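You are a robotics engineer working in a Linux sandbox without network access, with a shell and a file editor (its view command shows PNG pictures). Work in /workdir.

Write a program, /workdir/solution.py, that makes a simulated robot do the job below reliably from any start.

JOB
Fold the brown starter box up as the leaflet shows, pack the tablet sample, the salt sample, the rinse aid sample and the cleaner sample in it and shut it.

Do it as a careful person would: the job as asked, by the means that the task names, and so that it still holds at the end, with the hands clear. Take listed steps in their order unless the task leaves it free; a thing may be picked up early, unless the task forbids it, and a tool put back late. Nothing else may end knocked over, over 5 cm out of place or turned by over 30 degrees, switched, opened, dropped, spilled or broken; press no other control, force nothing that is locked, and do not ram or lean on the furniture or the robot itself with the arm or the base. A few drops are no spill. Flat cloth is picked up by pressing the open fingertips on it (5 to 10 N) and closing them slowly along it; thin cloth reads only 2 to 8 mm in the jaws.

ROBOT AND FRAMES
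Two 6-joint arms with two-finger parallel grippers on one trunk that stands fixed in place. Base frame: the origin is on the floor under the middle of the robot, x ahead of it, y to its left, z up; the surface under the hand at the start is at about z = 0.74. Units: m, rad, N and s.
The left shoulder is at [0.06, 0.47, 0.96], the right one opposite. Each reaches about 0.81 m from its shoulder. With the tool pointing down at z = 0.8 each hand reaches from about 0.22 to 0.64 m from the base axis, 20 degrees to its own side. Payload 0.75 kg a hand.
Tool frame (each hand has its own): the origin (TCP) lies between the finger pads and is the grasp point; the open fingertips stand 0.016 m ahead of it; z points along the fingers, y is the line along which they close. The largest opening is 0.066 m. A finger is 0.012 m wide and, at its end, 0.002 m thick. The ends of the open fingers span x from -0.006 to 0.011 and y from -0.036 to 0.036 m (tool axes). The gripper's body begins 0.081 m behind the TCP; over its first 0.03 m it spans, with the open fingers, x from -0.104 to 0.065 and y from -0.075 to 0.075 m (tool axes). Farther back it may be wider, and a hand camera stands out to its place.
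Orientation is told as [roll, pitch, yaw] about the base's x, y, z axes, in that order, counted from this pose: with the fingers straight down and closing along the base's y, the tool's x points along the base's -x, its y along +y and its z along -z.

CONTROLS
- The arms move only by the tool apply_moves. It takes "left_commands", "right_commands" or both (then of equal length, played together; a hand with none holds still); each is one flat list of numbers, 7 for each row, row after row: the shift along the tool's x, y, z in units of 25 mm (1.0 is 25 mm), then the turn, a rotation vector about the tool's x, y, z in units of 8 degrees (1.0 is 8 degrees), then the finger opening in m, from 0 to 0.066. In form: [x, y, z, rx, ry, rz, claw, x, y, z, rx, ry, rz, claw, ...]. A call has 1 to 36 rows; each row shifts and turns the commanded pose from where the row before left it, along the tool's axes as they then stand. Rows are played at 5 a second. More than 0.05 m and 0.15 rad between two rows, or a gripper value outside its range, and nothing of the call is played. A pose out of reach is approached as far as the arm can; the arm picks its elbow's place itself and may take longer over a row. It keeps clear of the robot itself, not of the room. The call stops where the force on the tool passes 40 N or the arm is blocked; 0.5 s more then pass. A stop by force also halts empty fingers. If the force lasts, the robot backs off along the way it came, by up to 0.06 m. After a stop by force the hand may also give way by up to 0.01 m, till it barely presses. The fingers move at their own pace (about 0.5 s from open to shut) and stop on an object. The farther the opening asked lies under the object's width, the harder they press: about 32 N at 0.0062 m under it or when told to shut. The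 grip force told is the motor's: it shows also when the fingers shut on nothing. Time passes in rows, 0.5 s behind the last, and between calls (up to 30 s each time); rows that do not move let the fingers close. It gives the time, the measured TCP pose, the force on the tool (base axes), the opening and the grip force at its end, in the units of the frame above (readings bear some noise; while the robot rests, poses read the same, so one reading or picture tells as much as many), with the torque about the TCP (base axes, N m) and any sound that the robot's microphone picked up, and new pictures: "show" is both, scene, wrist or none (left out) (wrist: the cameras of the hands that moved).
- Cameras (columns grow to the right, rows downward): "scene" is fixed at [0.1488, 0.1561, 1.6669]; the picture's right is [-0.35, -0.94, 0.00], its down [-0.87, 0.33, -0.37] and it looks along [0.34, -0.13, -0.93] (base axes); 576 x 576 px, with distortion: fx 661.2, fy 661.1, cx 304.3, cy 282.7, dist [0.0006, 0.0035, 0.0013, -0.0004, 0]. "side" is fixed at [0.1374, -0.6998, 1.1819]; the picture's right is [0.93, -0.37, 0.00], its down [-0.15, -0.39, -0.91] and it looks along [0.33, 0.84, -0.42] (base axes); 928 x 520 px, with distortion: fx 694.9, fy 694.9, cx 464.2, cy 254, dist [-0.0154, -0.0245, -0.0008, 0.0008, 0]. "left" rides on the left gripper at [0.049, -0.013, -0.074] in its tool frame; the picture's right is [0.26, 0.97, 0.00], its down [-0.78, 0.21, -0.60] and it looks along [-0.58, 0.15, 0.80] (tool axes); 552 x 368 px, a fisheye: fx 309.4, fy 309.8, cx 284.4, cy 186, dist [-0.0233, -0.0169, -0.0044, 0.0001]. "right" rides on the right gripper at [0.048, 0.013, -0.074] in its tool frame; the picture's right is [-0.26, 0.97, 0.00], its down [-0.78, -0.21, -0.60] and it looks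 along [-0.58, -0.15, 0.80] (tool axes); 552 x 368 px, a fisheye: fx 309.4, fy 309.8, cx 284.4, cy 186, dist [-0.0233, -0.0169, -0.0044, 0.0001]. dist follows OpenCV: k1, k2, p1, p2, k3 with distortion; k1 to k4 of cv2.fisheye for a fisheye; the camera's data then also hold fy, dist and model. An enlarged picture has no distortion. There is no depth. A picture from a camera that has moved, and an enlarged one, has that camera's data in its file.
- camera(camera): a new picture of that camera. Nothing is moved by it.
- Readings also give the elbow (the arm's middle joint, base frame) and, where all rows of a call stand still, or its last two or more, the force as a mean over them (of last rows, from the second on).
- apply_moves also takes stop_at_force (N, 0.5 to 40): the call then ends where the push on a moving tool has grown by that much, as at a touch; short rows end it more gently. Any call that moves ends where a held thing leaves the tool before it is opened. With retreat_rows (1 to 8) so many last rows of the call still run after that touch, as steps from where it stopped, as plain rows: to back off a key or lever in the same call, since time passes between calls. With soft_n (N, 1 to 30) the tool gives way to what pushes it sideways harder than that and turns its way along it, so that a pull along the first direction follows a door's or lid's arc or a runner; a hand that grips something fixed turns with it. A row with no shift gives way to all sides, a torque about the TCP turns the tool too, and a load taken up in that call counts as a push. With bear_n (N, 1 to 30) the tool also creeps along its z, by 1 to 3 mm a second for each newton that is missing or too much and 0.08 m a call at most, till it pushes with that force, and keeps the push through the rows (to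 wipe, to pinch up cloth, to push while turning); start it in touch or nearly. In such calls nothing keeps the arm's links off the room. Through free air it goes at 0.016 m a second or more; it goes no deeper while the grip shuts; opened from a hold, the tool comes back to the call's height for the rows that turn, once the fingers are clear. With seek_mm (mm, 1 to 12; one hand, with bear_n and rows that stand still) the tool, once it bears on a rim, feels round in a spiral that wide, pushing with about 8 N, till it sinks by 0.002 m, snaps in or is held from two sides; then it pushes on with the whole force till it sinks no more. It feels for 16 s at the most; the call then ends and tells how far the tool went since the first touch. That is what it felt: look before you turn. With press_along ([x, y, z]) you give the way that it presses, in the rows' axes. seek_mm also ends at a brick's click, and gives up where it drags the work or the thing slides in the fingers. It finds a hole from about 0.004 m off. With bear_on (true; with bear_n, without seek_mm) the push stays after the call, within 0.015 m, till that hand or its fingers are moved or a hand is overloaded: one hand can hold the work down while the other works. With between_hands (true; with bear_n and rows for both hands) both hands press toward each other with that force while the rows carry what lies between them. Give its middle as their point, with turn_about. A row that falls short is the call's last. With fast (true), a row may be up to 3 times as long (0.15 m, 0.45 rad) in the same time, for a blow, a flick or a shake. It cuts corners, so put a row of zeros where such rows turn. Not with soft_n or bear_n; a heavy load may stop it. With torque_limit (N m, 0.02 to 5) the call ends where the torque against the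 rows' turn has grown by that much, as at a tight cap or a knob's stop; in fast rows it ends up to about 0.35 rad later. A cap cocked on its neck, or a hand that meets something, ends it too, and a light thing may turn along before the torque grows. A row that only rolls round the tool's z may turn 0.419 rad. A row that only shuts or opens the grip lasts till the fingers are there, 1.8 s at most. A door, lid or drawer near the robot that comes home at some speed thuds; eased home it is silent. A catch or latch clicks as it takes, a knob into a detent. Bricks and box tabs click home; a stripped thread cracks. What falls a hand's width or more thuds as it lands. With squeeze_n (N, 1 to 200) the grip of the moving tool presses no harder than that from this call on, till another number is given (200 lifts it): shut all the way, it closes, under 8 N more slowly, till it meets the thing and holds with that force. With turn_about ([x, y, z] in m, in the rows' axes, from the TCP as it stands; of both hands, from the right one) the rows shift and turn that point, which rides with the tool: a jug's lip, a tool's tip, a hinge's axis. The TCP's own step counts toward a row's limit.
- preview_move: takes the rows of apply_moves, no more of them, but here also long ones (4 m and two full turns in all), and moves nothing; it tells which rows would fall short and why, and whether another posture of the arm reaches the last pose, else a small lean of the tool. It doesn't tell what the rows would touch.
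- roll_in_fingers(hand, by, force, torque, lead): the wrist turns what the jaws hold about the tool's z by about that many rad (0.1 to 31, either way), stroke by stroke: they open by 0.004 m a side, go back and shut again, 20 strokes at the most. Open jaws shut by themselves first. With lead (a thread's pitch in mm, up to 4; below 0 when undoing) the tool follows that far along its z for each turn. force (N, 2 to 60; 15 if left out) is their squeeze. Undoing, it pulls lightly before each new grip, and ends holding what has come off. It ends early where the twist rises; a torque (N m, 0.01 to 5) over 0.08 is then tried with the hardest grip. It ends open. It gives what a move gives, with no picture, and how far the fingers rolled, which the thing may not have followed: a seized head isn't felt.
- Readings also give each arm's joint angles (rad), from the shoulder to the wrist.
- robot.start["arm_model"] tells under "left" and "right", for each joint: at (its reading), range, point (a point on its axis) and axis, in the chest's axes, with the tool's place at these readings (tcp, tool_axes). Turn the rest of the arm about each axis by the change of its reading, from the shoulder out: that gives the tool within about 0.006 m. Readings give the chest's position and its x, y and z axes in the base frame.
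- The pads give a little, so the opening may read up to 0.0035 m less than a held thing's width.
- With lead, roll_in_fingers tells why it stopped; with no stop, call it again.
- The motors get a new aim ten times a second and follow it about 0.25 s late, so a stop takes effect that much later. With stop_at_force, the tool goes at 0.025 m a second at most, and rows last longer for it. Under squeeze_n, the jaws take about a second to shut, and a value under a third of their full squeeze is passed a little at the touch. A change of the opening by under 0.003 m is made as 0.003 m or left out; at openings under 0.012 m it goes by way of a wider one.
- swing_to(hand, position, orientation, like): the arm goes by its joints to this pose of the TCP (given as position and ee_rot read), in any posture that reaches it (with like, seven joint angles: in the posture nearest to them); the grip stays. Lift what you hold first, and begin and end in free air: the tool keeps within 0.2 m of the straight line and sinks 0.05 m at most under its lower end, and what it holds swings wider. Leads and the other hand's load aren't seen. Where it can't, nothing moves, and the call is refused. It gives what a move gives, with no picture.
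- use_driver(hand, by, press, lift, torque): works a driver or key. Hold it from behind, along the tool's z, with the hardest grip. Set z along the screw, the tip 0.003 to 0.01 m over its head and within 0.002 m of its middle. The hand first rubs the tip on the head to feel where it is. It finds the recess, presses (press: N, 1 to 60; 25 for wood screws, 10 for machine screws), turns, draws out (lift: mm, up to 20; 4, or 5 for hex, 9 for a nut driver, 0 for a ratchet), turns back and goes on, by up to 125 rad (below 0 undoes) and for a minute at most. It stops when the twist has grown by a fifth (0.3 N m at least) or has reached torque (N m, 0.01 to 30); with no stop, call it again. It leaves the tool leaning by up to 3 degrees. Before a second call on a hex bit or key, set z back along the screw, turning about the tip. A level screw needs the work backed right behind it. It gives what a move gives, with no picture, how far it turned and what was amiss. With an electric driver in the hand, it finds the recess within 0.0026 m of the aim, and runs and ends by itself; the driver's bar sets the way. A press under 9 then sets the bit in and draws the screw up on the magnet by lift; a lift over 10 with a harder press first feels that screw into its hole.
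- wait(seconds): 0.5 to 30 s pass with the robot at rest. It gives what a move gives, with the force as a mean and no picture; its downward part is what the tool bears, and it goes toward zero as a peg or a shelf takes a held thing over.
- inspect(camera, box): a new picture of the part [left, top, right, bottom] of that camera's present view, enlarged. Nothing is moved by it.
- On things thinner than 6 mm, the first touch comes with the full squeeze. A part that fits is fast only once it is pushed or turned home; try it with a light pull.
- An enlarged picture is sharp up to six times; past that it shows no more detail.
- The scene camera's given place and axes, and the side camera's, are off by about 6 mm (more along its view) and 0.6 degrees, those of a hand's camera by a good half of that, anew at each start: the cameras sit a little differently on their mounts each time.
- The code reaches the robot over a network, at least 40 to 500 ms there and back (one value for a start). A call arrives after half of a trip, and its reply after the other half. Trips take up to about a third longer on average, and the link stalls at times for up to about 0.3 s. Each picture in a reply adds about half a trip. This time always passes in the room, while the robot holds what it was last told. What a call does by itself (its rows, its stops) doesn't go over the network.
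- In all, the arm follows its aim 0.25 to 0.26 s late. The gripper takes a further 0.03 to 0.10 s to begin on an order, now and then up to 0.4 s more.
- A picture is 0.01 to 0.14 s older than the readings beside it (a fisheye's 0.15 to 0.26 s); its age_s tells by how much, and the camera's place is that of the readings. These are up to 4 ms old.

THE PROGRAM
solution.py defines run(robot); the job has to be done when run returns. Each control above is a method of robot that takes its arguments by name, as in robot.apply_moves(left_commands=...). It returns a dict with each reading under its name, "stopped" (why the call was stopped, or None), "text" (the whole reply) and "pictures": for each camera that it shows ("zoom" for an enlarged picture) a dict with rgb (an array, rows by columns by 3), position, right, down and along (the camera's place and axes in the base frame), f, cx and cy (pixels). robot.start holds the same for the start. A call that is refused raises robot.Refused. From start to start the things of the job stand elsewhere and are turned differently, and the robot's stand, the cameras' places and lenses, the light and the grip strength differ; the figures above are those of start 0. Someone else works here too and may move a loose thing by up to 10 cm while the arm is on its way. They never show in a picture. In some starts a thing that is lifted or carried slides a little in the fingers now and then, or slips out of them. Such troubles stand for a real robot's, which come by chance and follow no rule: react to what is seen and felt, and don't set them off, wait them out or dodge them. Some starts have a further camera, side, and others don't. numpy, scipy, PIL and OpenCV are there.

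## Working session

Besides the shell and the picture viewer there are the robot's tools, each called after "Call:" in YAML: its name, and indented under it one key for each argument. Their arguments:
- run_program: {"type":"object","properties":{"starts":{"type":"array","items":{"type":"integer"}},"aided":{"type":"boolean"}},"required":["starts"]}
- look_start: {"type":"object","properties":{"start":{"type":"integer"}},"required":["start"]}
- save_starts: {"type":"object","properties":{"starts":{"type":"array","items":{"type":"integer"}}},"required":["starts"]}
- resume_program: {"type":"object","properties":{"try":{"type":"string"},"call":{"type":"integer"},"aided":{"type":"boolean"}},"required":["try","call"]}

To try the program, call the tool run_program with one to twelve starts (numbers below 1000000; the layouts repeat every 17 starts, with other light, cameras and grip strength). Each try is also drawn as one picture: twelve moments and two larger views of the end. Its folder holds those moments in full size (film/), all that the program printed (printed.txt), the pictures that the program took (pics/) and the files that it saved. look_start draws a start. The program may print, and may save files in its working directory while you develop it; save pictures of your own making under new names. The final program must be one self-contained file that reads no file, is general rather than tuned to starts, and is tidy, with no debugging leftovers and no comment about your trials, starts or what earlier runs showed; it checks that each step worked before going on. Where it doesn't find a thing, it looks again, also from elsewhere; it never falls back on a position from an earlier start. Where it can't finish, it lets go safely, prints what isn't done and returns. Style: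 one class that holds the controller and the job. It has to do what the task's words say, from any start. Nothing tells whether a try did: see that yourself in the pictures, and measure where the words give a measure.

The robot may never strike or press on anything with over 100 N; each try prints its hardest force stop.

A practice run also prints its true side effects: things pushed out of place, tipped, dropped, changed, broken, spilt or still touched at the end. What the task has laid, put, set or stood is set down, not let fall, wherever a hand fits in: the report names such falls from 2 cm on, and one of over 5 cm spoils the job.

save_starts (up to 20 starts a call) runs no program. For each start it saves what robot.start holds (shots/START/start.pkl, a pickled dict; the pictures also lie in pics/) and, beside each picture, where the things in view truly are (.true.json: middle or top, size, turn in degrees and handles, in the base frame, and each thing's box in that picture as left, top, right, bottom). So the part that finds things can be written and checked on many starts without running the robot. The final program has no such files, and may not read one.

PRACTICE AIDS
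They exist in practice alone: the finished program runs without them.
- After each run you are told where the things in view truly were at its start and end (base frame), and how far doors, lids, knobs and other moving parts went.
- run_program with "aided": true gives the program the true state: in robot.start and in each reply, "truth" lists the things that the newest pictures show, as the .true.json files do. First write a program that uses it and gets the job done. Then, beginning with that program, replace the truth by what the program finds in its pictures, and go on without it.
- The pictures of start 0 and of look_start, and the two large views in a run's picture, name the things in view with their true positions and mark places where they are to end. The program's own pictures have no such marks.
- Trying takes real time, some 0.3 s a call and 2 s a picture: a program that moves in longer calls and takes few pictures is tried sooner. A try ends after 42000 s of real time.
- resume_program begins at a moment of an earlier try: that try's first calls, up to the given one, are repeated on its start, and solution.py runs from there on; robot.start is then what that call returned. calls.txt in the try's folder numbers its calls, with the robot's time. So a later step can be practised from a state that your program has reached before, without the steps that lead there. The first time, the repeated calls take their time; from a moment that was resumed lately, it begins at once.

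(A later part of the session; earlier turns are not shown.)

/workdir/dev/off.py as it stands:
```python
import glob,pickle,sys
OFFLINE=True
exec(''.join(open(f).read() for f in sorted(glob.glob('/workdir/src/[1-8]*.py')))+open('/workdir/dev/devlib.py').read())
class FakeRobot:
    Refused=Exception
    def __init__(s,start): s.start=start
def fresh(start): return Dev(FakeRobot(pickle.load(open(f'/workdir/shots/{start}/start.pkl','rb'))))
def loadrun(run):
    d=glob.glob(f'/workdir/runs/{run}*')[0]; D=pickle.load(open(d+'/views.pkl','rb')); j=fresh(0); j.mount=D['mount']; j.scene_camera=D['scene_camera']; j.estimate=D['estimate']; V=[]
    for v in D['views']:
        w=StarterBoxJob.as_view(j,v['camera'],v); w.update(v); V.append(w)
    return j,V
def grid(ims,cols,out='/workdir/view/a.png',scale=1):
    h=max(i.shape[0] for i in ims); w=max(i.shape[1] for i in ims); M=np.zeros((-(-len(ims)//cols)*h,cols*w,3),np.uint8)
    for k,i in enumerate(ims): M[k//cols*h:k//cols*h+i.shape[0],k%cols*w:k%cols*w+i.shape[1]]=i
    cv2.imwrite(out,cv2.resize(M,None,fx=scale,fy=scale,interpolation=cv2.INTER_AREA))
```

View /workdir/view/a.png

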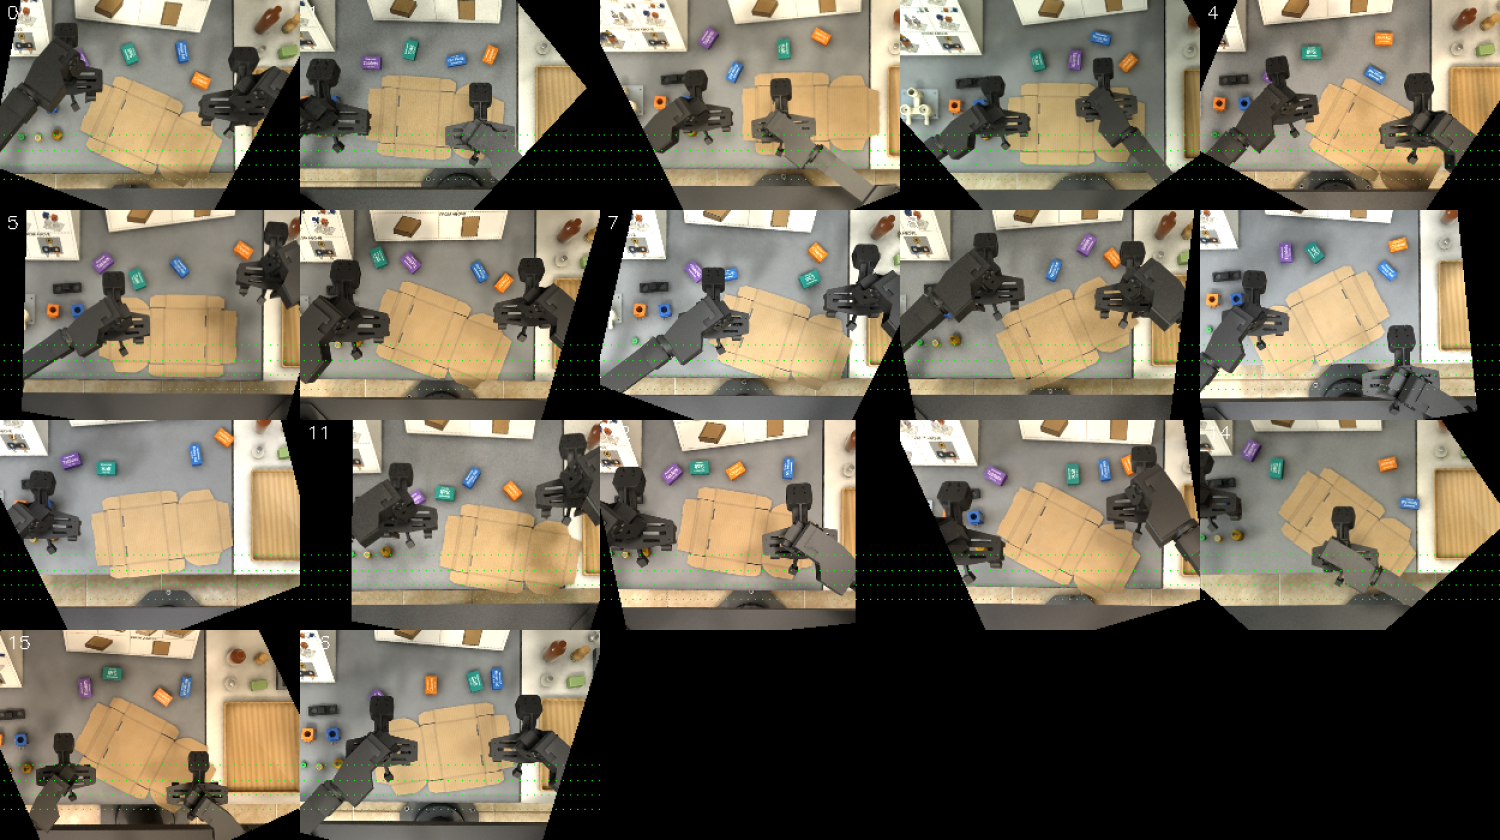

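```bash
cd /workdir && export OMP_NUM_THREADS=1 && cat dev/brief.py; python3 dev/brief.py 115; head -12 runs/115_start31/log.txt | cut -c1-200; sed -n 170,195p runs/115_start26/calls.txt | cut -c1-160; cat dev/ck.py
```

```text
"""brief.py n: one short line per run"""
import sys,glob,re
for d in sorted(glob.glob('/workdir/runs/*'))[-int(sys.argv[1]):]:
    out=[]
    for l in open(d+'/log.txt'):
        m=re.match(r'\s*(\d+) c(\d+) t(\d+) (.*?) \|(.*)=>(.*)',l)
        if m:
            op=m[4].split(); n=op[0] if op else '-'; res=m[6].split('ERR')[0].split(); tgt=op[1] if len(op)>1 else ''
            short={'fold_over':'F','fold_ear':'E','tilt_box':'T','roll_front':'ROLL','drag':'d','pull_sample':'pull','pack':'P'}.get(n,n)
            if n in('fold_over','fold_ear','tilt_box'): r=tgt+''.join(x[len(tgt):] for x in res if x.startswith(tgt))
            elif n in('pack','pull_sample'): r=tgt[:3]
            elif n in('drag','cal'): r=''
            else: r=','.join(x for x in res if x[0] not in '@d' and x[0].isalpha() and not x.startswith(('ear','rear','a0','ERR')) and not re.search('[a-z][+-]\\d+$',x[:0]))
            cost=' '.join(re.findall(r'\b[lr]\d\d+(?:\[[^\]]*\])?',m[5])).replace(' ','')
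            out.append(f'{m[1]}{short}:{r}'.rstrip(':')+(f'({cost})' if cost else '')+(' ERR('+m[6].split('ERR ')[1].strip().replace(' ','')+')' if 'ERR' in m[6] else '')+''.join(' '+x for x in res if x[:2]=='a0'))
        elif 'STOP' in l: out.append('STOP'+('(left)' if 'left the' in l else ''))
        elif 'TEXT' in l:
            x='click' if 'click' in l else 'body' if 'body' in l else 'reach' if 'reach' in l else l.split(None,3)[3][:30].strip()
            if out[-1:]!=[x]: out.append(x)
        else: out.append(l.strip()[:110])
    print(d.split('/')[-1],' '.join(out))
053_start3 choice right cost 0 lacks [0. 0. 0. 0.] at [ -0. 251.  51.] z [ 0.   -0.74 -0.67] q [ 16.  30. 121.  78.  47.  [ -0. 228.  51.] lag [ 3. -6.  1.] x [-0.3 -1.6 -0.7] w19 {'flap': 89, 'y': 0.044} [ -0. 203.  86.] lag [ 2.  0. -2.] x [ 0.1 -1.3 -0.8] w19 {'flap': 89, 'lid': 12, 'y': 0.046} [ -0. 173. 115.] lag [-4.  3.  2.] x [ 0.2 -0.3  0.1] w19 {'flap': 89, 'lid': 6, 'y': 0.046} [ -0. 137. 137.] lag [-3.  0.  3.] x [-0.1 -0.2  0.5] w19 {'flap': 89, 'lid': 9, 'y': 0.046} [ -0.  94. 140.] lag [ 0. -0. -1.] x [-0.3 -0.5  0.1] w29 {'lid': 9, 'flap': 89, 'y': 0.046} [ -0.  63. 126.] lag [ 1.  1. -1.] x [-0.2 -0.4 -0.1] w56 {'lid': 8, 'flap': 89, 'back': 88, 'y': 0.046} [ -0.  55. 106.] lag [ 2. -2.  0.] x [-0.2 -0.8 -0.3] w55 {'lid': 12, 'back': 91, 'flap': 89, 'y': 0.046} [-0. 48. 93.] lag [ 3. -2. -0.] x [-0.2 -1.3 -0.6] w55 {'lid': 21, 'back': 91, 'y': 0.046} [-0. 43. 82.] lag [ 2.  1. -3.] x [-0.2 -1.4 -1.2] w56 {'lid': 34, 'back': 91, 'y': 0.046} held {'lid': 34, 'back': 91, 'y': 0.046} [-0. 37. 77.] lag [-7.  2.  4.] x [-0.5 -0.8 -0.4] w56 {'lid': 13, 'back': 54, 'flap': 89, 'y': 0.127} [-0. 32. 71.] lag [-3.  1.  2.] x [-0.6 -0.5  0.1] w56 {'lid': 13, 'back': 54, 'flap': 89, 'y': 0.128}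 held {'lid': 13, 'back': 54, 'flap': 89, 'y': 0.128} choice left cost 0 lacks [0. 0. 0. 0.] at [ -0.  -2. 111.] z [ 0.    0.03 -1.  ] q [-41.  26.  90.  -2.  62. - CHECKPOINT half call 960 t 1462.3 {'name': 'brown starter box', 'centre': [0.397, 0.128, 0.741], 'size': [0.183, 0.143, 0.003], 'yaw': 177.0, 't [ -0. -14.  94.] lag [0. 0. 0.] x [0.1 0.  0.1] w66 {'lid': 13, 'back': 54, 'flap': 89, 'y': 0.128} [  0. -18.  87.] lag [0. 2. 1.] x [0.  0.2 0.4] w66 {'lid': 13, 'back': 54, 'y': 0.128} [  0. -18.  87.] lag [-1. -2.  0.] x [ 0.2 -0.2  0.7] w50 {'lid': 13, 'back': 54, 'y': 0.128} [  0. -18.  87.] lag [-3. -5. -1.] x [ 0.  -0.8  0.7] w38 {'lid': 13, 'back': 54, 'y': 0.128} [ -0. -21.  79.] lag [-1. -2.  0.] x [ 0.1 -1.1  0.9] w38 {'lid': 13, 'back': 54, 'y': 0.128} [  0. -24.  70.] lag [-0. -0.  0.] x [ 0.1 -1.2  1.1] w38 {'lid': 13, 'back': 54, 'y': 0.128} [  0. -24.  68.] lag [3. 7. 2.] x [ 0.2 -0.3  1.6] w47 {'lid': 13, 'back': 54, 'y': 0.128} [  0. -25.  65.] lag [ 2.  2. -1.] x [ 0.3 -0.1  1.3] w60 {'lid': 13, 'back': 54, 'y': 0.128} [  0. -26.  57.] lag [-1. -0. -1.] x [-0.1  0.2  0.5] w63 {'lid': 13, 'back': 54, 'y': 0.128} [ -0. -26.  48.] lag [-0. -1.  1.] x [-0.   0.1  0.9] w63 {'lid': 13, 'back': 54, 'y': 0.129} held {'lid': 13, 'back': 54, 'y': 0.129} [ -0. -26.  48.] lag [-2.  2.  7.] x [ 0.2 -0.2  1. ] w63 {'lid': 13, 'back': 54, 'y': 0.129} [ -0. -26.  48.] lag [-4.  4. 10.] x [ 0.1 -0.1  1. ] w63 {'lid': 13, 'back': 54, 'y': 0.129} held {'lid': 13, 'back': 54, 'y': 0.129} STATE  t1506 {'front': 89, 'top': 80, 'inner': 98, 'back': 54, 'lid': 13, 'flap': 88, 'side+': 89, 'ear+': 90, CHECKPOINT shut call 1011 t 1505.6
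054_start3 {'name': 'brown starter box', 'centre': [0.391, 0.046, 0.741], 'size': [0.183, 0.143, 0.003], 'yaw': 179.0, 't choice right cost 0 lacks [0. 0. 0. 0.] at [ -0. 251.  51.] z [-0.   -0.74 -0.67] q [ 17.  29. 122.  81.  46.  choice left cost 0 lacks [0. 0. 0. 0.] at [  0. -67.  48.] z [ 0.    0.82 -0.57] q [-28.  36. 112. -91.  47.   [ -0. 231.  51.] lag [ 1. -6.  2.] x [-0.4 -1.4 -0.5] w19 {'flap': 89, 'y': 0.046} [ -0. 203.  86.] lag [ 4. -1. -2.] x [-0.1 -1.7 -1.1] w19 {'flap': 89, 'lid': 14, 'y': 0.046} [ -0. 173. 115.] lag [-4.  2.  2.] x [-0.3 -1.2 -0.6] w19 {'flap': 89, 'lid': 6, 'y': 0.046} [ -0. 137. 137.] lag [-4.  1.  2.] x [-0.8 -1.1 -0.4] w19 {'flap': 89, 'lid': 9, 'y': 0.046} [  0.  94. 140.] lag [ 1.  1. -1.] x [-0.5 -0.8 -0.3] w31 {'lid': 8, 'flap': 89, 'y': 0.046} [  0.  60. 128.] lag [-1.  0. -1.] x [-0.7 -1.1 -0.6] w57 {'lid': 9, 'flap': 89, 'back': 90, 'y': 0.046} [  0.  50. 107.] lag [ 2. -2.  0.] x [-0.6 -1.3 -0.7] w56 {'lid': 19, 'back': 91, 'flap': 89, 'y': 0.046} [ 0. 43. 92.] lag [ 2.  1. -3.] x [-0.3 -1.  -1. ] w57 {'lid': 32, 'back': 91, 'y': 0.046} [-0. 38. 81.] lag [ 0.  1. -1.] x [-0.2 -0.8 -1.2] w57 {'lid': 44, 'back': 91, 'flap': 89, 'y': 0.046} [-0. 33. 75.] lag [-0.  0.  1.] x [-0.  -0.4 -0.8] w57 {'back': 91, 'lid': 54, 'flap': 89, 'y': 0.046} [-0. 29. 70.] lag [-0. -1.  2.] x [-0.2 -0.8 -0.7] w57 {'back': 90, 'flap': 89, 'lid': 62, 'y': 0.046} [-0. 29. 70.] lag [-0. -1.  2.] x [-0.3 -0.9 -0.4] w57 {'back': 90, 'flap': 89, 'lid': 62, 'y': 0.046} held {'back': 90, 'flap': 89, 'lid': 62, 'y': 0.046} step {'back': 90, 'flap': 89, 'lid': 62, 'y': 0.047} step {'back': 90, 'flap': 89, 'lid': 62, 'y': 0.048} CHECKPOINT half call 970 t 1475.6 [ -0. -14.  94.] lag [ 0. -0.  0.] x [ 0.2 -0.2  0.2] w66 {'flap': 89, 'back': 90, 'lid': 62,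 'y': 0.048} [ -0. -18.  87.] lag [ 0.  1. -0.] x [ 0.  0. -0.] w66 {'flap': 89, 'back': 90, 'lid': 65, 'y': 0.048} [ -0. -18.  87.] lag [-0. -0. -0.] x [-0.1  0.2 -0.3] w50 {'flap': 91, 'back': 90, 'lid': 64, 'y': 0.053} [ -0. -18.  87.] lag [-1. -2. -1.] x [ 0.1 -0.3 -0.1] w38 {'flap': 114, 'back': 89, 'lid': 66, 'y': 0.049} [  0. -21.  79.] lag [-1. -3. -2.] x [ 0.  -0.5 -0.5] w38 {'flap': 114, 'back': 89, 'lid': 70, 'y': 0.049} [  0. -24.  70.] lag [-1. -1.  1.] x [ 0.2 -1.   0. ] w38 {'flap': 113, 'back': 89, 'lid': 78, 'y': 0.049} [ -0. -24.  68.] lag [2. 4. 2.] x [ 0.2 -0.5  0.3] w46 {'flap': 97, 'back': 90, 'lid': 78, 'y': 0.054} [ -0. -25.  65.] lag [ 1.  2. -0.] x [ 0.2 -0.2  0.2] w60 {'flap': 96, 'back': 90, 'lid': 78, 'y': 0.056} [ -0. -26.  57.] lag [ 1.  1. -1.] x [ 0.2 -0.1 -0.1] w63 {'flap': 95, 'back': 90, 'lid': 83, 'y': 0.056} [ -0. -27.  48.] lag [ 1.  0. -1.] x [ 0.3  0.  -0.4] w63 {'flap': 92, 'back': 90, 'lid': 88, 'y': 0.056} held {'flap': 92, 'back': 90, 'lid': 88, 'y': 0.056} [ -0. -27.  48.] lag [ 1.  1. -0.] x [ 0.   0.2 -0.1] w63 {'flap': 91, 'back': 90, 'lid': 89, 'y': 0.056} [ -0. -27.  48.] lag [0. 2. 1.] x [-0.1  0.4  0.2] w63 {'flap': 91, 'back': 90, 'lid': 90, 'y': 0.057} held {'flap': 91, 'back': 90, 'lid': 90, 'y': 0.057} STATE  t1519 {'front': 89, 'top': 80, 'inner': 98, 'back': 90, 'lid': 54, 'flap': 89, 'side+': 89, 'ear+': 90, CHECKPOINT shut call 1021 t 1519.4
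055_start3 held {'wing+': 156, 'wing-': 20, 'flap': 20, 'y': 0.087} CHECKPOINT wing call 676 t 1057.3 held {'flap': 110, 'wing+': 94, 'wing-': 20, 'y': 0.086} STATE  t1093 {'front': 89, 'top': 80, 'inner': 99, 'flap': 63, 'side+': 90, 'ear+': 90, 'rear+': 82, 'wing+':  STATE  t1133 {'front': 89, 'top': 80, 'inner': 99, 'flap': 63, 'side+': 90, 'ear+': 90, 'rear+': 82, 'wing+':  STATE crack t1165 {'front': 89, 'top': 80, 'inner': 99, 'flap': 63, 'side+': 90, 'ear+': 90, 'rear+': 82, 'win held {'wing-': 163, 'wing+': 94, 'flap': 63, 'y': 0.07} STATE  t1254 {'front': 89, 'top': 80, 'inner': 99, 'flap': 63, 'side+': 90, 'ear+': 90, 'rear+': 82, 'wing+':  CHECKPOINT wings call 801 t 1254.2 held {'wing+': 94, 'lid': 9, 'flap': 61, 'back': 67, 'y': 0.041} held {'wing+': 93, 'lid': 8, 'flap': 60, 'back': 46, 'y': 0.041} {'flap': 60, 'y': 0.061} CHECKPOINT back call 834 t 1302.3 [ -0. 222.  68.] lag [ 2. -3.  2.] x [ 0.  -0.7  0. ] w19 [  0. 194.  96.] lag [-2.  2. -0.] x [0.3 0.4 0.5] w19 [  0. 168. 119.] lag [-1. -1.  1.] x [-0.  -0.1  0.3] w19 [  0. 137. 137.] lag [ 0. -0.  2.] x [0.3 0.6 1. ] w19 [  0.  94. 140.] lag [ 1. -0. -2.] x [ 0.  -0.2  0.2] w30 [  0.  60. 128.] lag [-1. -0. -1.] x [-0.4 -0.9 -0.4] w57 [  0.  50. 107.] lag [ 2. -2.  0.] x [-0.3 -1.3 -0.5] w57 [ 0. 43. 92.] lag [ 2.  1. -3.] x [-0.  -0.9 -0.9] w57 [ 0. 38. 81.] lag [-0.  1. -0.] x [ 0.4  0.1 -0.5] w57 [ 0. 33. 75.] lag [-1.  0.  0.] x [ 0.4  0.5 -0.3] w57 [ 0. 29. 70.] lag [-1. -1.  1.] x [-0.1 -0.7 -0.8] w57 [ 0. 29. 70.] lag [-1. -1.  2.] x [-0.2 -0.9 -0.5] w57 held {'back': 90, 'flap': 60, 'lid': 62, 'y': 0.061} step {'back': 90, 'flap': 60, 'lid': 62, 'y': 0.062} step {'back': 90, 'flap': 60, 'lid': 62, 'y': 0.063} CHECKPOINT half call 859 t 1341.5 [  0. -14.  94.] lag [ 0. -0.  2.] x [ 0.3 -0.3  0.7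] w66 {'flap': 60, 'back': 90, 'lid': 62, 'y': 0.063} [  0. -18.  87.] lag [ 1. -1. -1.] x [ 0.6 -0.5  0.7] w66 {'flap': 60, 'back': 90, 'lid': 64, 'y': 0.063} [  0. -18.  87.] lag [1. 0. 1.] x [ 0.9 -0.7  1.1] w50 {'flap': 76, 'back': 90, 'lid': 67, 'y': 0.063} [  0. -18.  87.] lag [ 2.  1. -2.] x [ 1.  -0.5  0.6] w39 {'flap': 101, 'back': 86, 'lid': 71, 'y': 0.064} [  0. -21.  79.] lag [ 1.  0. -1.] x [ 1.1 -0.4  0.3] w39 {'flap': 102, 'back': 85, 'lid': 77, 'y': 0.064} [  0. -24.  70.] lag [0. 1. 2.] x [ 1.5 -0.8  1.2] w39 {'flap': 103, 'back': 86, 'lid': 83, 'y': 0.064} [  0. -24.  68.] lag [-3. -1.  2.] x [ 1.2 -0.8  1.6] w46 {'flap': 92, 'back': 86, 'lid': 82, 'y': 0.065} [  0. -25.  65.] lag [-0. -1. -1.] x [ 1.  -0.7  1.3] w60 {'flap': 92, 'back': 86, 'lid': 82, 'y': 0.067} [  0. -26.  57.] lag [-0. -1. -1.] x [ 0.8 -0.6  1. ] w63 {'flap': 91, 'back': 87, 'lid': 87, 'y': 0.067} [  0. -26.  48.] lag [ 0. -0. -1.] x [ 0.6 -0.4  0.6] w63 {'flap': 88, 'back': 87, 'lid': 91, 'y': 0.067} held {'flap': 88, 'back': 87, 'lid': 91, 'y': 0.067} [  0. -26.  48.] lag [-0.  1.  5.] x [ 0.3 -0.3  0.9] w63 {'flap': 86, 'back': 88, 'lid': 94, 'y': 0.067} [  0. -26.  48.] lag [-0.  1.  7.] x [ 0.3 -0.2  0.9] w64 {'flap': 86, 'back': 89, 'lid': 94, 'y': 0.068} held {'flap': 86, 'back': 89, 'lid': 94, 'y': 0.068} STATE  t1384 {'front': 89, 'top': 82, 'inner': 97, 'back': 87, 'lid': 95, 'flap': 85, 'side+': 89, 'ear+': 90, STATE  t1422 {'front': 89, 'top': 82, 'inner': 97, 'back': 87, 'lid': 95, 'flap': 85, 'side+': 89, 'ear+': 90, CHECKPOINT shut call 909 t 1422.0
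056_start3 rinse aid true [0.677, -0.167, 0.749] -104.0 0 box [-285.  205.    9.] err [2.5 2. ] 1 cleaner true [0.595, -0.258, 0.749] 136.0 0 box [-203.  296.    9.] err [3.1 1.6] 1 tablet true [0.606, -0.083, 0.749] 175.0 0 box [-214.  121.    9.] err [3.1 2.4] 0 salt true [0.604, 0.042, 0.749] -166.0 0 box [-212.   -4.    9.] err [1.7 1.7] 0 PACK rinse aid 1254.2 choice left cost 296 lacks [0. 0. 0. 0.] at [-288.  203.    4.] z [ 0.04  0.17 -0.98] q [-44.  79.  11.  -9.   choice right cost 109 lacks [0. 0. 0. 0.] at [-288.  203.    7.] z [-0.28 -0.44 -0.85] q [ 21.  73.  28.  23.  choice right cost 16 lacks [0. 0. 0. 0.] at [-288.  203.   20.] z [-0.36 -0.45 -0.82] q [ 21.  65.  43.  25.   found True rinse aid true [0.602, -0.184, 0.749] -152.0 0 box [-210.  222.    9.] err [2.7 1.1] 0 cleaner true [0.595, -0.258, 0.749] 136.0 0 box [-203.  296.    9.] err [3.1 1.6] 1 tablet true [0.606, -0.083, 0.749] 175.0 0 box [-214.  121.    9.] err [3.1 2.4] 0 salt true [0.604, 0.042, 0.749] -166.0 0 box [-212.   -4.    9.] err [1.7 1.7] 0 PACK rinse aid 1273.8 choice left cost 299 lacks [0. 0. 1. 0.] at [-213.  221.    5.] z [ 0.19  0.   -0.98] q [-48.  79.  11.  -8.   choice right cost 3 lacks [0. 0. 0. 0.] at [-213.  221.    4.] z [-0.3  -0.16 -0.94] q [28. 54. 63. -0. 42.  0 seen rinse aid 0.972 [ 0.4 -0.4  0.7] seen rinse aid 0.031 None seen rinse aid 0.031 None found True rinse aid true [0.423, 0.004, 0.752] -180.0 0 box [-31.  34.  12.] err [2.9 0.8] 2 cleaner true [0.595, -0.258, 0.749] 136.0 0 box [-203.  296.    9.] err [3.1 1.6] 1 tablet true [0.606, -0.083, 0.749] 175.0 0 box [-214.  121.    9.] err [3.1 2.4] 0 salt true [0.604, 0.042, 0.749] -166.0 0 box [-212.   -4.    9.] err [1.7 1.7] 0 PACK cleaner 1304.7 choice left cost 302 lacks [0. 0. 2. 0.] at [-206.  294.    4.]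 z [ 0.13 -0.12 -0.98] q [-53.  79.  11.  -2. 1 choice right cost 12 lacks [0. 0. 3. 0.] at [-206.  294.    6.] z [ 0.   -0.12 -0.99] q [19. 60. 50.  7. 68. 6 seen cleaner 0.979 [ 0.4 -1.5 -0.1] seen cleaner 0.036 None seen cleaner 0.036 None found True rinse aid true [0.423, 0.004, 0.752] -180.0 0 box [-31.  34.  12.] err [2.9 0.8] 2 cleaner true [0.355, 0.004, 0.752] -180.0 0 box [37. 34. 12.] err [ 2.8 -0.7] 0 tablet true [0.606, -0.083, 0.749] 175.0 0 box [-214.  121.    9.] err [3.1 2.4] 0 salt true [0.604, 0.042, 0.749] -166.0 0 box [-212.   -4.    9.] err [1.7 1.7] 0 PACK tablet 1338.3 choice left cost 301 lacks [0. 0. 0. 0.] at [-217.  119.    7.] z [-0.16  0.19 -0.97] q [-45.  79.  11.  -1.   choice right cost 14 lacks [0. 0. 0. 0.] at [-217.  119.    7.] z [-0.51 -0.13 -0.85] q [ 39.  62.  50. -20.   seen tablet 0.964 [-1.5 -1.7 -1. ] seen tablet 0.041 None seen tablet 0.041 None found True rinse aid true [0.423, 0.004, 0.752] -180.0 0 box [-31.  34.  12.] err [2.9 0.8] 2 cleaner true [0.355, 0.004, 0.752] -180.0 0 box [37. 34. 12.] err [ 2.8 -0.7] 0 tablet true [0.422, 0.058, 0.752] -92.0 0 box [-30. -20.  12.] err [2.3 0.1] -1 salt true [0.604, 0.042, 0.749] -166.0 0 box [-212.   -4.    9.] err [1.7 1.7] 0 PACK salt 1369.0 choice left cost 165 lacks [0. 0. 9. 0.] at [-214.   -6.    7.] z [-0.52  0.05 -0.85] q [-44.  75.  25.  22.   choice right cost 298 lacks [0. 0. 0. 0.] at [-214.   -6.    6.] z [-0.15 -0.13 -0.98] q [43. 79. 11. -1. 79.  choice left cost 16 lacks [0. 0. 0. 0.] at [-214.   -6.   20.] z [-0.56  0.13 -0.82] q [-43.  66.  42.  24.  4 found True rinse aid true [0.423, 0.004, 0.752] -180.0 0 box [-31.  34.  12.] err [2.9 0.8] 2 cleaner true [0.355, 0.004, 0.752] -180.0 0 box [37. 34. 12.] err [ 2.8 -0.7] 0 tablet true [0.422, 0.058, 0.752] -92.0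 0 box [-30. -20.  12.] err [2.3 0.1] -1 salt true [0.543, 0.09, 0.749] 148.0 0 box [-151.  -52.    9.] err [ 1.3 -0.6] 0 PACK salt 1387.2 choice left cost 5 lacks [0. 0. 0. 0.] at [-152.  -51.    6.] z [-0.17  0.21 -0.96] q [-37.  57.  56.  -5.  52 choice right cost 317 lacks [ 0.  0. 11.  0.] at [-152.  -51.    6.] z [ 0.12  0.03 -0.99] q [  48.   79.   11 seen salt 0.980 [ 1.4 -0.7  0.1] seen salt 0.040 None seen salt 0.040 None found True rinse aid true [0.423, 0.004, 0.752] -180.0 0 box [-31.  34.  12.] err [2.9 0.8] 2 cleaner true [0.355, 0.004, 0.752] -180.0 0 box [37. 34. 12.] err [ 2.8 -0.7] 0 tablet true [0.422, 0.058, 0.752] -92.0 0 box [-30. -20.  12.] err [2.3 0.1] -1 salt true [0.357, 0.062, 0.752] 90.0 0 box [ 35. -24.  12.] err [2.6 1.4] -1 STATE  t1429 {'front': 89, 'top': 80, 'inner': 99, 'flap': 63, 'ear+': 90, 'rear+': 80, 'wing+': 94, 'side-':  CHECKPOINT packed call 913 t 1428.9
< truncated lines 26-115 >
...ROLL:front90,top80,inner99,side+89,side-90 ERR([0,0,-1]) 20d 21T:wing+18 ERR([1,-1,-1]) 22F:wing+91 ERR([1,0,-1]) 23d 24T:wing-15 25F:wing-104 26d 27T:flap18 28F:flap63 29P:rin 30P:cle 31P:tab 32P:tab 33P:sal 34raise_back:back29,flap58(l21[0,0,1,0]) 35shut_lid:back86,lid93,flap86,wing-92 a0.69/0.71 DONE
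110_start14 0cal 1d 2d 3d 4pry:side+13 5d 6F:side+91 7d 8T:side-14 a0.74/0.90 9d 10F:side-88 11d 12E:ear-76 13E:rear-80 14d 15E:ear+73(l19) 16E:rear+82(r29[0,5,0,0]) 17pry:top4 ERR(top-4) 18pry:front17,top11 19F:front47 STOP(left) click 20ROLL:front90,top80,inner99,side+89,side-91 21d 22T:wing+18 23F:wing+93 24d 25T:wing-16 26F:wing-105 27d 28T:flap18 29F:flap62 30P:rin 31pull:cle 32P:cle 33P:tab 34P:tab 35P:sal 36P:sal 37raise_back:back28,lid4,flap59(l19) a0.70/0.79 38shut_lid:back49,lid30,flap86,wing-93 a0.81/0.68 39shut_lid:back87,lid91 a0.68/0.71 DONE
110_start15 0cal 1d 2d 3d 4pry:side+9 5pry:side+15(r15) 6d 7F:side+91 8d 9T:side-15 10F:side-89 11E:ear-77 12E:rear-82 13d 14E:ear+80 15E:rear+79 16pry:top3 ERR(top-4) 17pry:front17,top12 18F:front48 click 19ROLL:front90,top80,inner99,side+89,side-91 20d 21T:wing+17 22F:wing+94 23d 24T:wing-17 25F:wing-104 26d 27T:flap18 28F:flap63 29P:rin(r19[0,0,2,0]) 30pull:cle(r40[0,0,11,0]) reach 31pull:cle reach 32pull:cle reach 33pull:cle reach 34pull:cle reach 35pull:cle reach 36pull:cle reach 37pull:cle reach 38pull:cle reach 39pull:cle reach 40pull:cle reach 41pull:cle reach 42pull:cle reach 43pull:cle UNFINISHED
110_start2 0cal 1d 2pry:side+9(l16) 3pry:side+15(l17[0,0,1,0]) 4d 5F:side+89 6d 7T:side-14 8F:side-88 9E:ear-76 10E:rear-81 11d 12E:ear+74 13E:rear+82 14pry:top3 ERR(top-4) 15pry:front17,top10 16F:front48 STOP(left) STOP(left) click 17ROLL:front90,top80,inner99,side+88,side-91 18d 19T:wing+18 20F:wing+88 21F:wing+100 22d 23T:wing-15 24F:wing-104 25T:flap19 26F:flap64 27P:rin 28pull:cle(r26[0,0,5,0]) 29P:cle 30pull:tab(l38[0,0,10,0]) 31P:tab 32P:sal(r21[0,0,3,0]) 33raise_back:back31(l22) a0.71/0.82 34shut_lid:back87,lid91,flap86,wing+94,wing-92 a0.70/0.72 DONE
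110_start3 0cal 1d 2pry:side+8 3pry:side+15 4d 5F:side+86 6d 7T:side-15 8F:side-87 9E:ear-76 10E:rear-81 11d 12E:ear+76 STOP PRINT turning the ears in: stopped in row 8 (right hand): the force on the tool passed its limit 13E:rear+ 14E:rear+80 15pry:front5,top11 16F:front44 STOP(left) click 17ROLL:front90,top80,inner99,side+88,side-90 18d 19T:wing+18 20F:wing+91 21d 22T:wing-15 23F:wing-104 24d 25T:flap18 26F:flap63 27pull:rin(r17) 28P:rin 29P:cle 30P:tab 31pull:sal(l17) 32P:sal 33P:sal 34raise_back:back31(l22) 35shut_lid:back87,lid91,flap86,wing+94,wing-92 a0.67/0.71 DONE
110_start5 0cal 1pry:side-3 body 2pry:side-13 3d 4F:side-93 5d 6d 7T:side+15 8F:side+88 9E:ear+76 STOP(left) 10E:rear+72 11d body 12E:ear-75(r27[0,11,0,0]) 13E:rear-78(l22) 14pry 15pry:front19,top8 16F:front48 STOP(left) click 17ROLL:front90,top80,inner99,side+91,side-89 18d 19T:wing-17 20F:wing-94 21d 22T:wing+16 23F:wing+105 24d 25T:flap18(r40) 26F:flap66 27P:rin 28P:cle 29pull:tab(l33[0,0,7,0]) 30pull:tab(l38[0,0,5,0]) 31pull:tab(l35) 32pull:tab(l37[0,0,2,0]) 33pull:tab(l38[0,0,5,0]) 34pull:tab(l37l16) 35pull:tab(l38[0,0,5,0]l19) 36pull:tab(l54[0,0,15,0]) 37pull:tab(l51[0,0,11,0]) 38pull:tab(l46[0,0,9,0]l33) 39pull:tab(l38[0,0,5,0]l49) 40pull:tab(l43[0,0,7,0]l74[0,0,5,0]) 41pull:tab(l48[0,0,9,0]) 42pull:tab(l47[0,0,8,0]) UNFINISHED
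110_start6 0cal 1d 2d 3pry:side+7 4d 5pry:side+13 6d 7F:side+88 8d 9T:side-14 ERR([-1,0,-1]) 10F:side-87 11E:ear-77 12E:rear-82 13d 14E:ear+79 15E:rear+82(r16) 16pry 17pry:front18,top7 18F:front49 STOP(left) click 19ROLL:front90,top80,inner99,side+88,side-90 20d 21T:wing+17 22F:wing+92 23d 24T:wing-15 25F:wing-104 26d 27T:flap19 28F:flap63 29P:rin 30P:cle(r15[0,0,3,0]) 31pull:tab 32P:tab 33P:sal 34raise_back:back30(l23[0,0,2,0]) a0.71/0.84 35shut_lid:back87,lid107,flap86,wing-92 ERR(lid+16) a0.68/0.75 DONE
110_start8 0cal 1d 2d 3pry:side+6 4pry:side+13 5d 6F:side+86 7d 8T:side-15 9F:side-88 10E:ear-77 11E:rear-82 12d STOP(left) 13E:ear+79 14E:rear+78(r18) 15pry 16pry:front18,top9 17F:front49 STOP(left) click 18ROLL:front90,top80,inner98,side+88,side-91 19d 20T:wing+17 21F:wing+94 22d 23T:wing-15 24F:wing-105 25T:flap18 26d 27F:flap65 28pull:rin(r24[0,0,2,0]) 29P:rin 30P:cle 31pull:tab(r17) 32P:tab 33P:sal 34P:sal 35raise_back:back27,lid8(l25) 36shut_lid:back87,lid94,flap86,wing-92 a0.67/0.71 DONE
111_start5 28P:tab(l33[0,0,7,0]) 29P:tab(l33[0,0,7,0]) 30pull:sal(r36) 31P:sal 32P:sal PRINT shutting the lid: the left hand has no good way there 33raise_back PRINT shutting the lid: the left hand has no good way there 34raise_back PRINT shutting the lid: the left hand has no good way there 35raise_back PRINT shutting the lid: the left hand has no good way there 36raise_back PRINT shutting the lid: the left hand has no good way there 37raise_back PRINT shutting the lid: the left hand has no good way there 38raise_back PRINT shutting the lid: the left hand has no good way there 39raise_back PRINT shutting the lid: the left hand has no good way there 40raise_back UNFINISHED
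112_start15 29d 30P:cle(r30[0,0,6,0]l17) 31P:cle 32P:tab 33pull:sal(l25[0,0,5,0]) 34P:sal 35raise_back:back27(l22) a0.68/0.84 36shut_lid:back43,lid32,flap86,wing-93 a0.83/0.68 37shut_lid:back81,lid93,wing+91 ERR(back+34lid+63[-39,-541,2]) a0.42/0.32 PRINT shutting the lid: the left hand has no good way there 38press_lid:lid87 ERR(back+36lid+57[-39,-541,2]) a0.42/0.33 PRINT shutting the lid: the left hand has no good way there 39press_lid ERR(back+37lid+57[-39,-541,2]) a0.43/0.32 PRINT shutting the lid: the left hand has no good way there 40press_lid ERR(back+37lid+58[-40,-541,2]) a0.42/0.31 DONE
113_start15 start    t2526 box [0. 0.] flap64 rear [ 95. 459. 212.] aim [ 96. 459. 210.] push [0. 0. 0.] w66 front [  97.  held     t2541 box [0. 0.] back29 lid-0 rear [ 97. 460. 211.] aim [ 96. 459. 210.] push [0. 0. 0.] w66 front [ 47       t2570 box [0. 0.] back91 lid43 flap64 rear [ 0. 37. 82.] aim [-0. 38. 81.] push [ 0.7 -0.3 -1.1] w57  64       t2574 box [0. 0.] back91 lid61 flap64 rear [ 0. 30. 69.] aim [-0. 29. 70.] push [ 0.3 -0.6 -1.9] w58  wait     t2585 box [0. 0.] back91 lid61 flap64 rear [-0. 30. 69.] aim [-0. 29. 70.] push [ 0.3 -0.6 -1.9] w58  eased    t2587 box [ 0. -1.] back90 lid61 flap64 rear [-1. 30. 69.] aim [-0. 29. 70.] push [ 0.3 -0.6 -1.9] w5 lifted   t2589 box [ 0. -1.] back90 lid61 flap64 rear [-1. 29. 69.] aim [-0. 29. 70.] push [ 0.3 -0.6 -1.9] w5 wait     t2593 box [ 0. -2.] back90 lid61 flap64 rear [-1. 29. 69.] aim [-0. 29. 70.] push [ 0.3 -0.6 -1.9] w5 round2   t2595 box [ 0. -2.] back90 lid61 flap64 rear [-1. 29. 68.] aim [-0. 29. 70.] push [ 0.3 -0.6 -1.9] w5 round3   t2598 box [ 0. -2.] back90 lid61 flap64 rear [-1. 29. 68.] aim [-0. 29. 70.] push [ 0.3 -0.6 -1.9] w5 round4   t2600 box [ 0. -2.] back90 lid62 flap64 rear [-1. 29. 68.] aim [-0.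 29. 70.] push [ 0.3 -0.6 -1.9] w5 round5   t2603 box [ 0. -2.] back90 lid62 flap64 rear [-1. 29. 68.] aim [-0. 29. 70.] push [ 0.3 -0.6 -1.9] w5
114_start15 held [0, 0, 0] top82 lid-0 tip[-60, 48] | lowered [0, 0, 0] top83 lid60 flap64 tip[-59, 48] | -60 up [0, -1, 0] top83 lid59 flap64 tip[-59, 55] | -57 on [0, -2, 0] top84 lid60 flap64 tip[-58, 47] | up [-1, -2, 0] top84 lid60 flap60 tip[-57, 55] | -54 on [-1, -3, 0] top84 lid60 flap62 tip[-56, 46] | up [-1, -3, 0] top84 lid60 flap55 tip[-56, 53] | -62 on [-1, -3, 0] top85 lid60 flap54 tip[-65, 48] | up [-1, -3, 0] top85 lid60 flap54 tip[-62, 55] | -64 on [-1, -3, 0] top85 lid61 flap54 tip[-68, 49] | up [-1, -3, 0] top85 lid61 flap54 tip[-65, 55] | -66 on [-1, -3, 0] top85 lid61 flap54 tip[-70, 48] | up [-1, -3, 0] top85 lid61 flap54 tip[-68, 56] | -68 on [-1, -3, 0] top85 lid61 flap54 tip[-70, 48] | up [-1, -3, 0] top85 lid61 flap54 tip[-68, 55] | -70 on [-1, -3, 0] top85 lid61 flap54 tip[-75, 46] | up [-1, -3, 0] top85 lid62 flap54 tip[-70, 55] | -72 on [-1, -3, 0] top85 lid62 flap54 tip[-80, 38] | up [-1, -3, 0] top85 lid62 flap54 tip[-73, 54] |
115_start17 0cal 1d 2d 3pry:side+9 4d 5F:side+20 6d 7pry:side+13 8d 9F:side+94 10d STOP(left) 11T:side-8(r27[0,0,0,7]) 12T:side-20(l46[0,23,0,0]) 13F:side-86 a0.74/0.76 14d 15E:ear-77 16E:rear-82 17d 18E:ear+73(l23) 19E:rear+81(r20[0,2,0,0]) 20d 21pry:front5,top10 22F:front45 a0.67/0.75 STOP(left) click 23ROLL:front89,top80,inner100,side+88,side-90 a0.65/0.75 24d 25T:wing+14 26F:wing+93 27d 28T:wing-15 29F:wing-94 30d 31T:flap22 ERR(flap+6) 32F:flap60 33P:rin 34P:cle 35P:tab 36pull:sal(l31[0,0,9,0]) 37P:sal 38raise_back:back30,lid4,side+94(l20) a0.42/0.82 39shut_lid:back88,lid101,flap86 ERR(lid+9) a0.70/0.81 DONE
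115_start21 0cal 1d 2d 3pry:side+8 4pry:side+14 5d 6F:side+92 7d 8T:side-15 9d 10F:side-88 11d 12E:ear-76 13E:rear-81 14d 15E:ear+77 STOP(left) 16E:rear+80 17d 18pry:top5 19pry:front17,top11 20F:front48 STOP(left) click 21ROLL:front89,top80,inner99,side+88,side-91 22d 23T:wing+16 24F:wing+94 25d 26T:wing-15 27F:wing-105 28T:flap18 29F:flap64 30P:rin 31pull:cle 32P:cle 33P:tab 34pull:sal(l27[0,0,5,0]l18[0,0,2,0]l17) 35P:sal 36raise_back:back27,lid13,flap61(l22) a0.49/0.80 37shut_lid:back86,lid104,flap86,wing-92 ERR(lid+10) a0.69/0.75 DONE
115_start22 0cal 1pry:side-9 2pry:side-15 3d 4F:side-93(l52[0,0,0,22]) 5d 6T:side+14 7F:side+88 8E:ear+76 STOP(left) 9E:rear+76 10d 11E:ear-76 12E:rear-78(l35) 13d 14pry:top6 15pry:front16,top13 16F:front46 STOP(left) click 17ROLL:front90,top81,inner99,side+90,side-89(l23) 18d 19T:wing-18 20F:wing-92 21d 22T:wing+16 23F:wing+104 24d 25T:flap19(r41) 26F:flap66 27d 28P:rin 29P:cle 30P:tab 31pull:sal(r42) 32P:sal(l22[0,0,2,0]) 33P:sal(l21[0,0,2,0]) 34P:sal(l29[0,0,7,0]) 35raise_back:back30,flap70(r21) a0.64/0.77 36shut_lid:back89,lid94,flap86,wing+92 a0.70/0.75 DONE
115_start24 0cal 1d 2pry:side+7(l17[0,0,4,0]) 3pry:side+14(l17[0,0,4,0]) 4d 5F:side+91 6d 7T:side-14 8F:side-88 9E:ear-77 10E:rear-81 11d 12E:ear+79 13E:rear+80 14d 15pry:top4 16pry:front16,top11 17F:front47 STOP(left) click 18ROLL:front89,top80,inner100,side-90 19d 20T:wing+17 21F:wing+93 22d ERR([-2,-2,1]) 23T:wing-15 24F:wing-104 25d 26T:flap18 27F:flap64 28P:rin 29P:cle 30P:tab 31P:sal 32raise_back:back30(l23) a0.70/0.80 33shut_lid:back88,lid102,flap86,wing-92 ERR(lid+10) a0.66/0.75 DONE
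115_start26 0cal 1d 2d 3pry 4pry heard: thud UNFINISHED
115_start27 0cal 1d 2pry(r16) 3pry heard: thud UNFINISHED
115_start29 0cal 1d 2pry:side+9 3d 4F:side+86 5d 6T:side-14 7F:side-88 8E:ear-76 9E:rear-82 10d 11E:ear+78 12E:rear+83 13d 14pry:top4 15pry:front16,top11 16F:front48 STOP(left) 17ROLL:front52,top56,inner45,side+86,side-88 ERR(inner+4ear--5) click 18ROLL:front90,top80,inner99 19d 20T:wing+18 21F:wing+91 22d 23T:wing-15 24F:wing-104 25d 26T:flap19 27F:flap63 28P:rin 29pull:cle(l27l17l18) 30P:cle 31P:tab 32P:sal(l16[0,0,2,0]) 33raise_back:back29(l22) 34shut_lid:back87,lid102,flap86,wing-92 ERR(lid+10) a0.70/0.74 DONE
115_start31 0cal 1d 2d 3d 4pry:side+10 5d 6F:side+90 7d 8d 9T:side-14 10F:side-88 11E:ear-77 12E:rear-82 13d STOP(left) 14E:ear+79 15E:rear+80 16d 17pry 18pry:front17,top6 19F:front50 STOP(left) STOP(left) click 20ROLL:front89,top80,inner99,side-91 21d 22T:wing+17 23F:wing+92 24d 25T:wing-16 26F:wing-104 27d 28T:flap13 ERR(flap-4) 29F:flap67 30P:rin 31pull:cle(l18) 32P:cle 33P:tab 34P:sal 35raise_back:back30(l24) 36shut_lid:back87,lid102,flap86,wing-92 ERR(lid+10) a0.70/0.77 DONE
115_start32 0cal 1d 2d 3pry:side+12(r21) 4d 5F:side+92 6d 7T:side-15(r25[0,0,0,9]) 8F:side-88 9E:ear-75 10E:rear-84 11d 12E:ear+78 13E:rear+82 14d 15pry 16pry:front17,top9 17F:front49 click 18ROLL:front90,top79,inner99,side+88,side-90 19d 20T:wing+17 21F:wing+91 22d 23T:wing-16 24F:wing-104 25T:flap17 26d 27F:flap64 28d PRINT packing the rinse aid sample: the rinse aid sample is no longer where it was 29P:rin 30P:rin 31P:cle(r32[0,0,7,0]l18) 32P:cle 33P:tab 34pull:sal(l26[0,0,5,0]) 35P:sal 36raise_back:back29(l22) 37shut_lid:back87,lid92,flap86,wing-92 a0.71/0.73 DONE
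115_start33 0cal 1d 2d 3pry:side-8 4pry:side-14 5d 6F:side-88 7d 8T:side+15 9F:side+88 10d 11E:ear+74 12E:rear+81 13d STOP(left) 14E:ear-77 15E:rear-82(l20) 16pry:front19 17d 18F:front50 STOP(left) click 19ROLL:front90,top81,inner99,side+91,side-88 20d 21T:wing-17 22F:wing-90 23d 24T:wing+15 25F:wing+104 26d 27T:flap18 28F:flap60 29P:rin(r21[0,0,4,0]) 30P:cle 31P:tab 32pull:sal(r40[0,0,9,0]r31[0,0,4,0]r16) 33P:sal 34raise_back:back32,flap67(r21[0,0,1,0]) a0.73/0.80 35shut_lid:back88,lid101,flap86,wing+92,wing-92 ERR(lid+9) a0.67/0.76 DONE
 0 c57 t82 cal |  =>     
 1 c78 t121 drag |  =>  @411,39,168   
 2 c94 t152 drag |  =>  @407,33,174   
 3 c111 t182 drag |  =>  @392,35,177   
 4 c145 t247 pry | top side+37 side-4 back8 => side+10    
 5 c162 t280 drag |  =>  @426,35,179   
 6 c199 t350 fold_over side+ | held side+147 ear+-27 rear+-27 => side+90 ear+-28 rear+-27    
 7 c219 t392 drag |  =>  @369,38,178   
 8 c237 t423 drag |  =>  @354,34,180   
 9 c278 t494 tilt_box side- | held side+88 side-38 top side-38 back11 wing-5 => side-14    
10 c316 t566 fold_over side- | held side-143 ear--18 rear--18 => side-88 ear--15 rear--14    
11 c351 t637 fold_ear ear- | held ear-131 side-73 rear--15 => side-74 ear-77    
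170 271.8 s apply_moves
171 273.6 s swing_to
172 277.7 s apply_moves
173 279.8 s swing_to
174 282.2 s apply_moves
175 283.0 s apply_moves
176 284.9 s apply_moves
177 285.9 s apply_moves
178 288.4 s swing_to
179 290.8 s apply_moves
180 291.6 s apply_moves
181 294.9 s apply_moves
182 296.5 s apply_moves
183 301.1 s apply_moves
184 303.9 s wait
185 304.0 s inspect
186 307.1 s apply_moves
187 309.8 s apply_moves
188 312.3 s swing_to
189 315.4 s apply_moves
190 317.5 s swing_to
191 317.6 s inspect
192 318.0 s inspect
193 318.4 s camera
194 318.9 s inspect
195 319.3 s inspect
exec(open('/workdir/dev/off.py').read())
def log(*a): builtins.print(*a)
class Halt(Exception): pass
class Off(Dev):
    def note_choice(s,hand,cost,finger,stops,poses,lacks):
        if getattr(s,'quiet',0): return
        print('  choice',hand,'cost %.0f'%cost,'lacks',lacks.round(0),'at',s.in_box(stops[0][0]).round(0),'z',(stops[0][1][:,2]@about_z(s.yaw())).round(2))
        for q,w in poses[::2]: print('      q',np.degrees(q).round(0))
    def play(s,*a,**k): raise Halt()
    def swing(s,*a,**k): raise Halt()
def ck(run,n,cls=Off):
    d=glob.glob(f'/workdir/runs/{run}*')[0]
    return cls(FakeRobot({}),open(f'{d}/ck_{n}.pkl','rb').read())
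def plan(f,*a):
    try: f(*a)
    except Halt: pass
```

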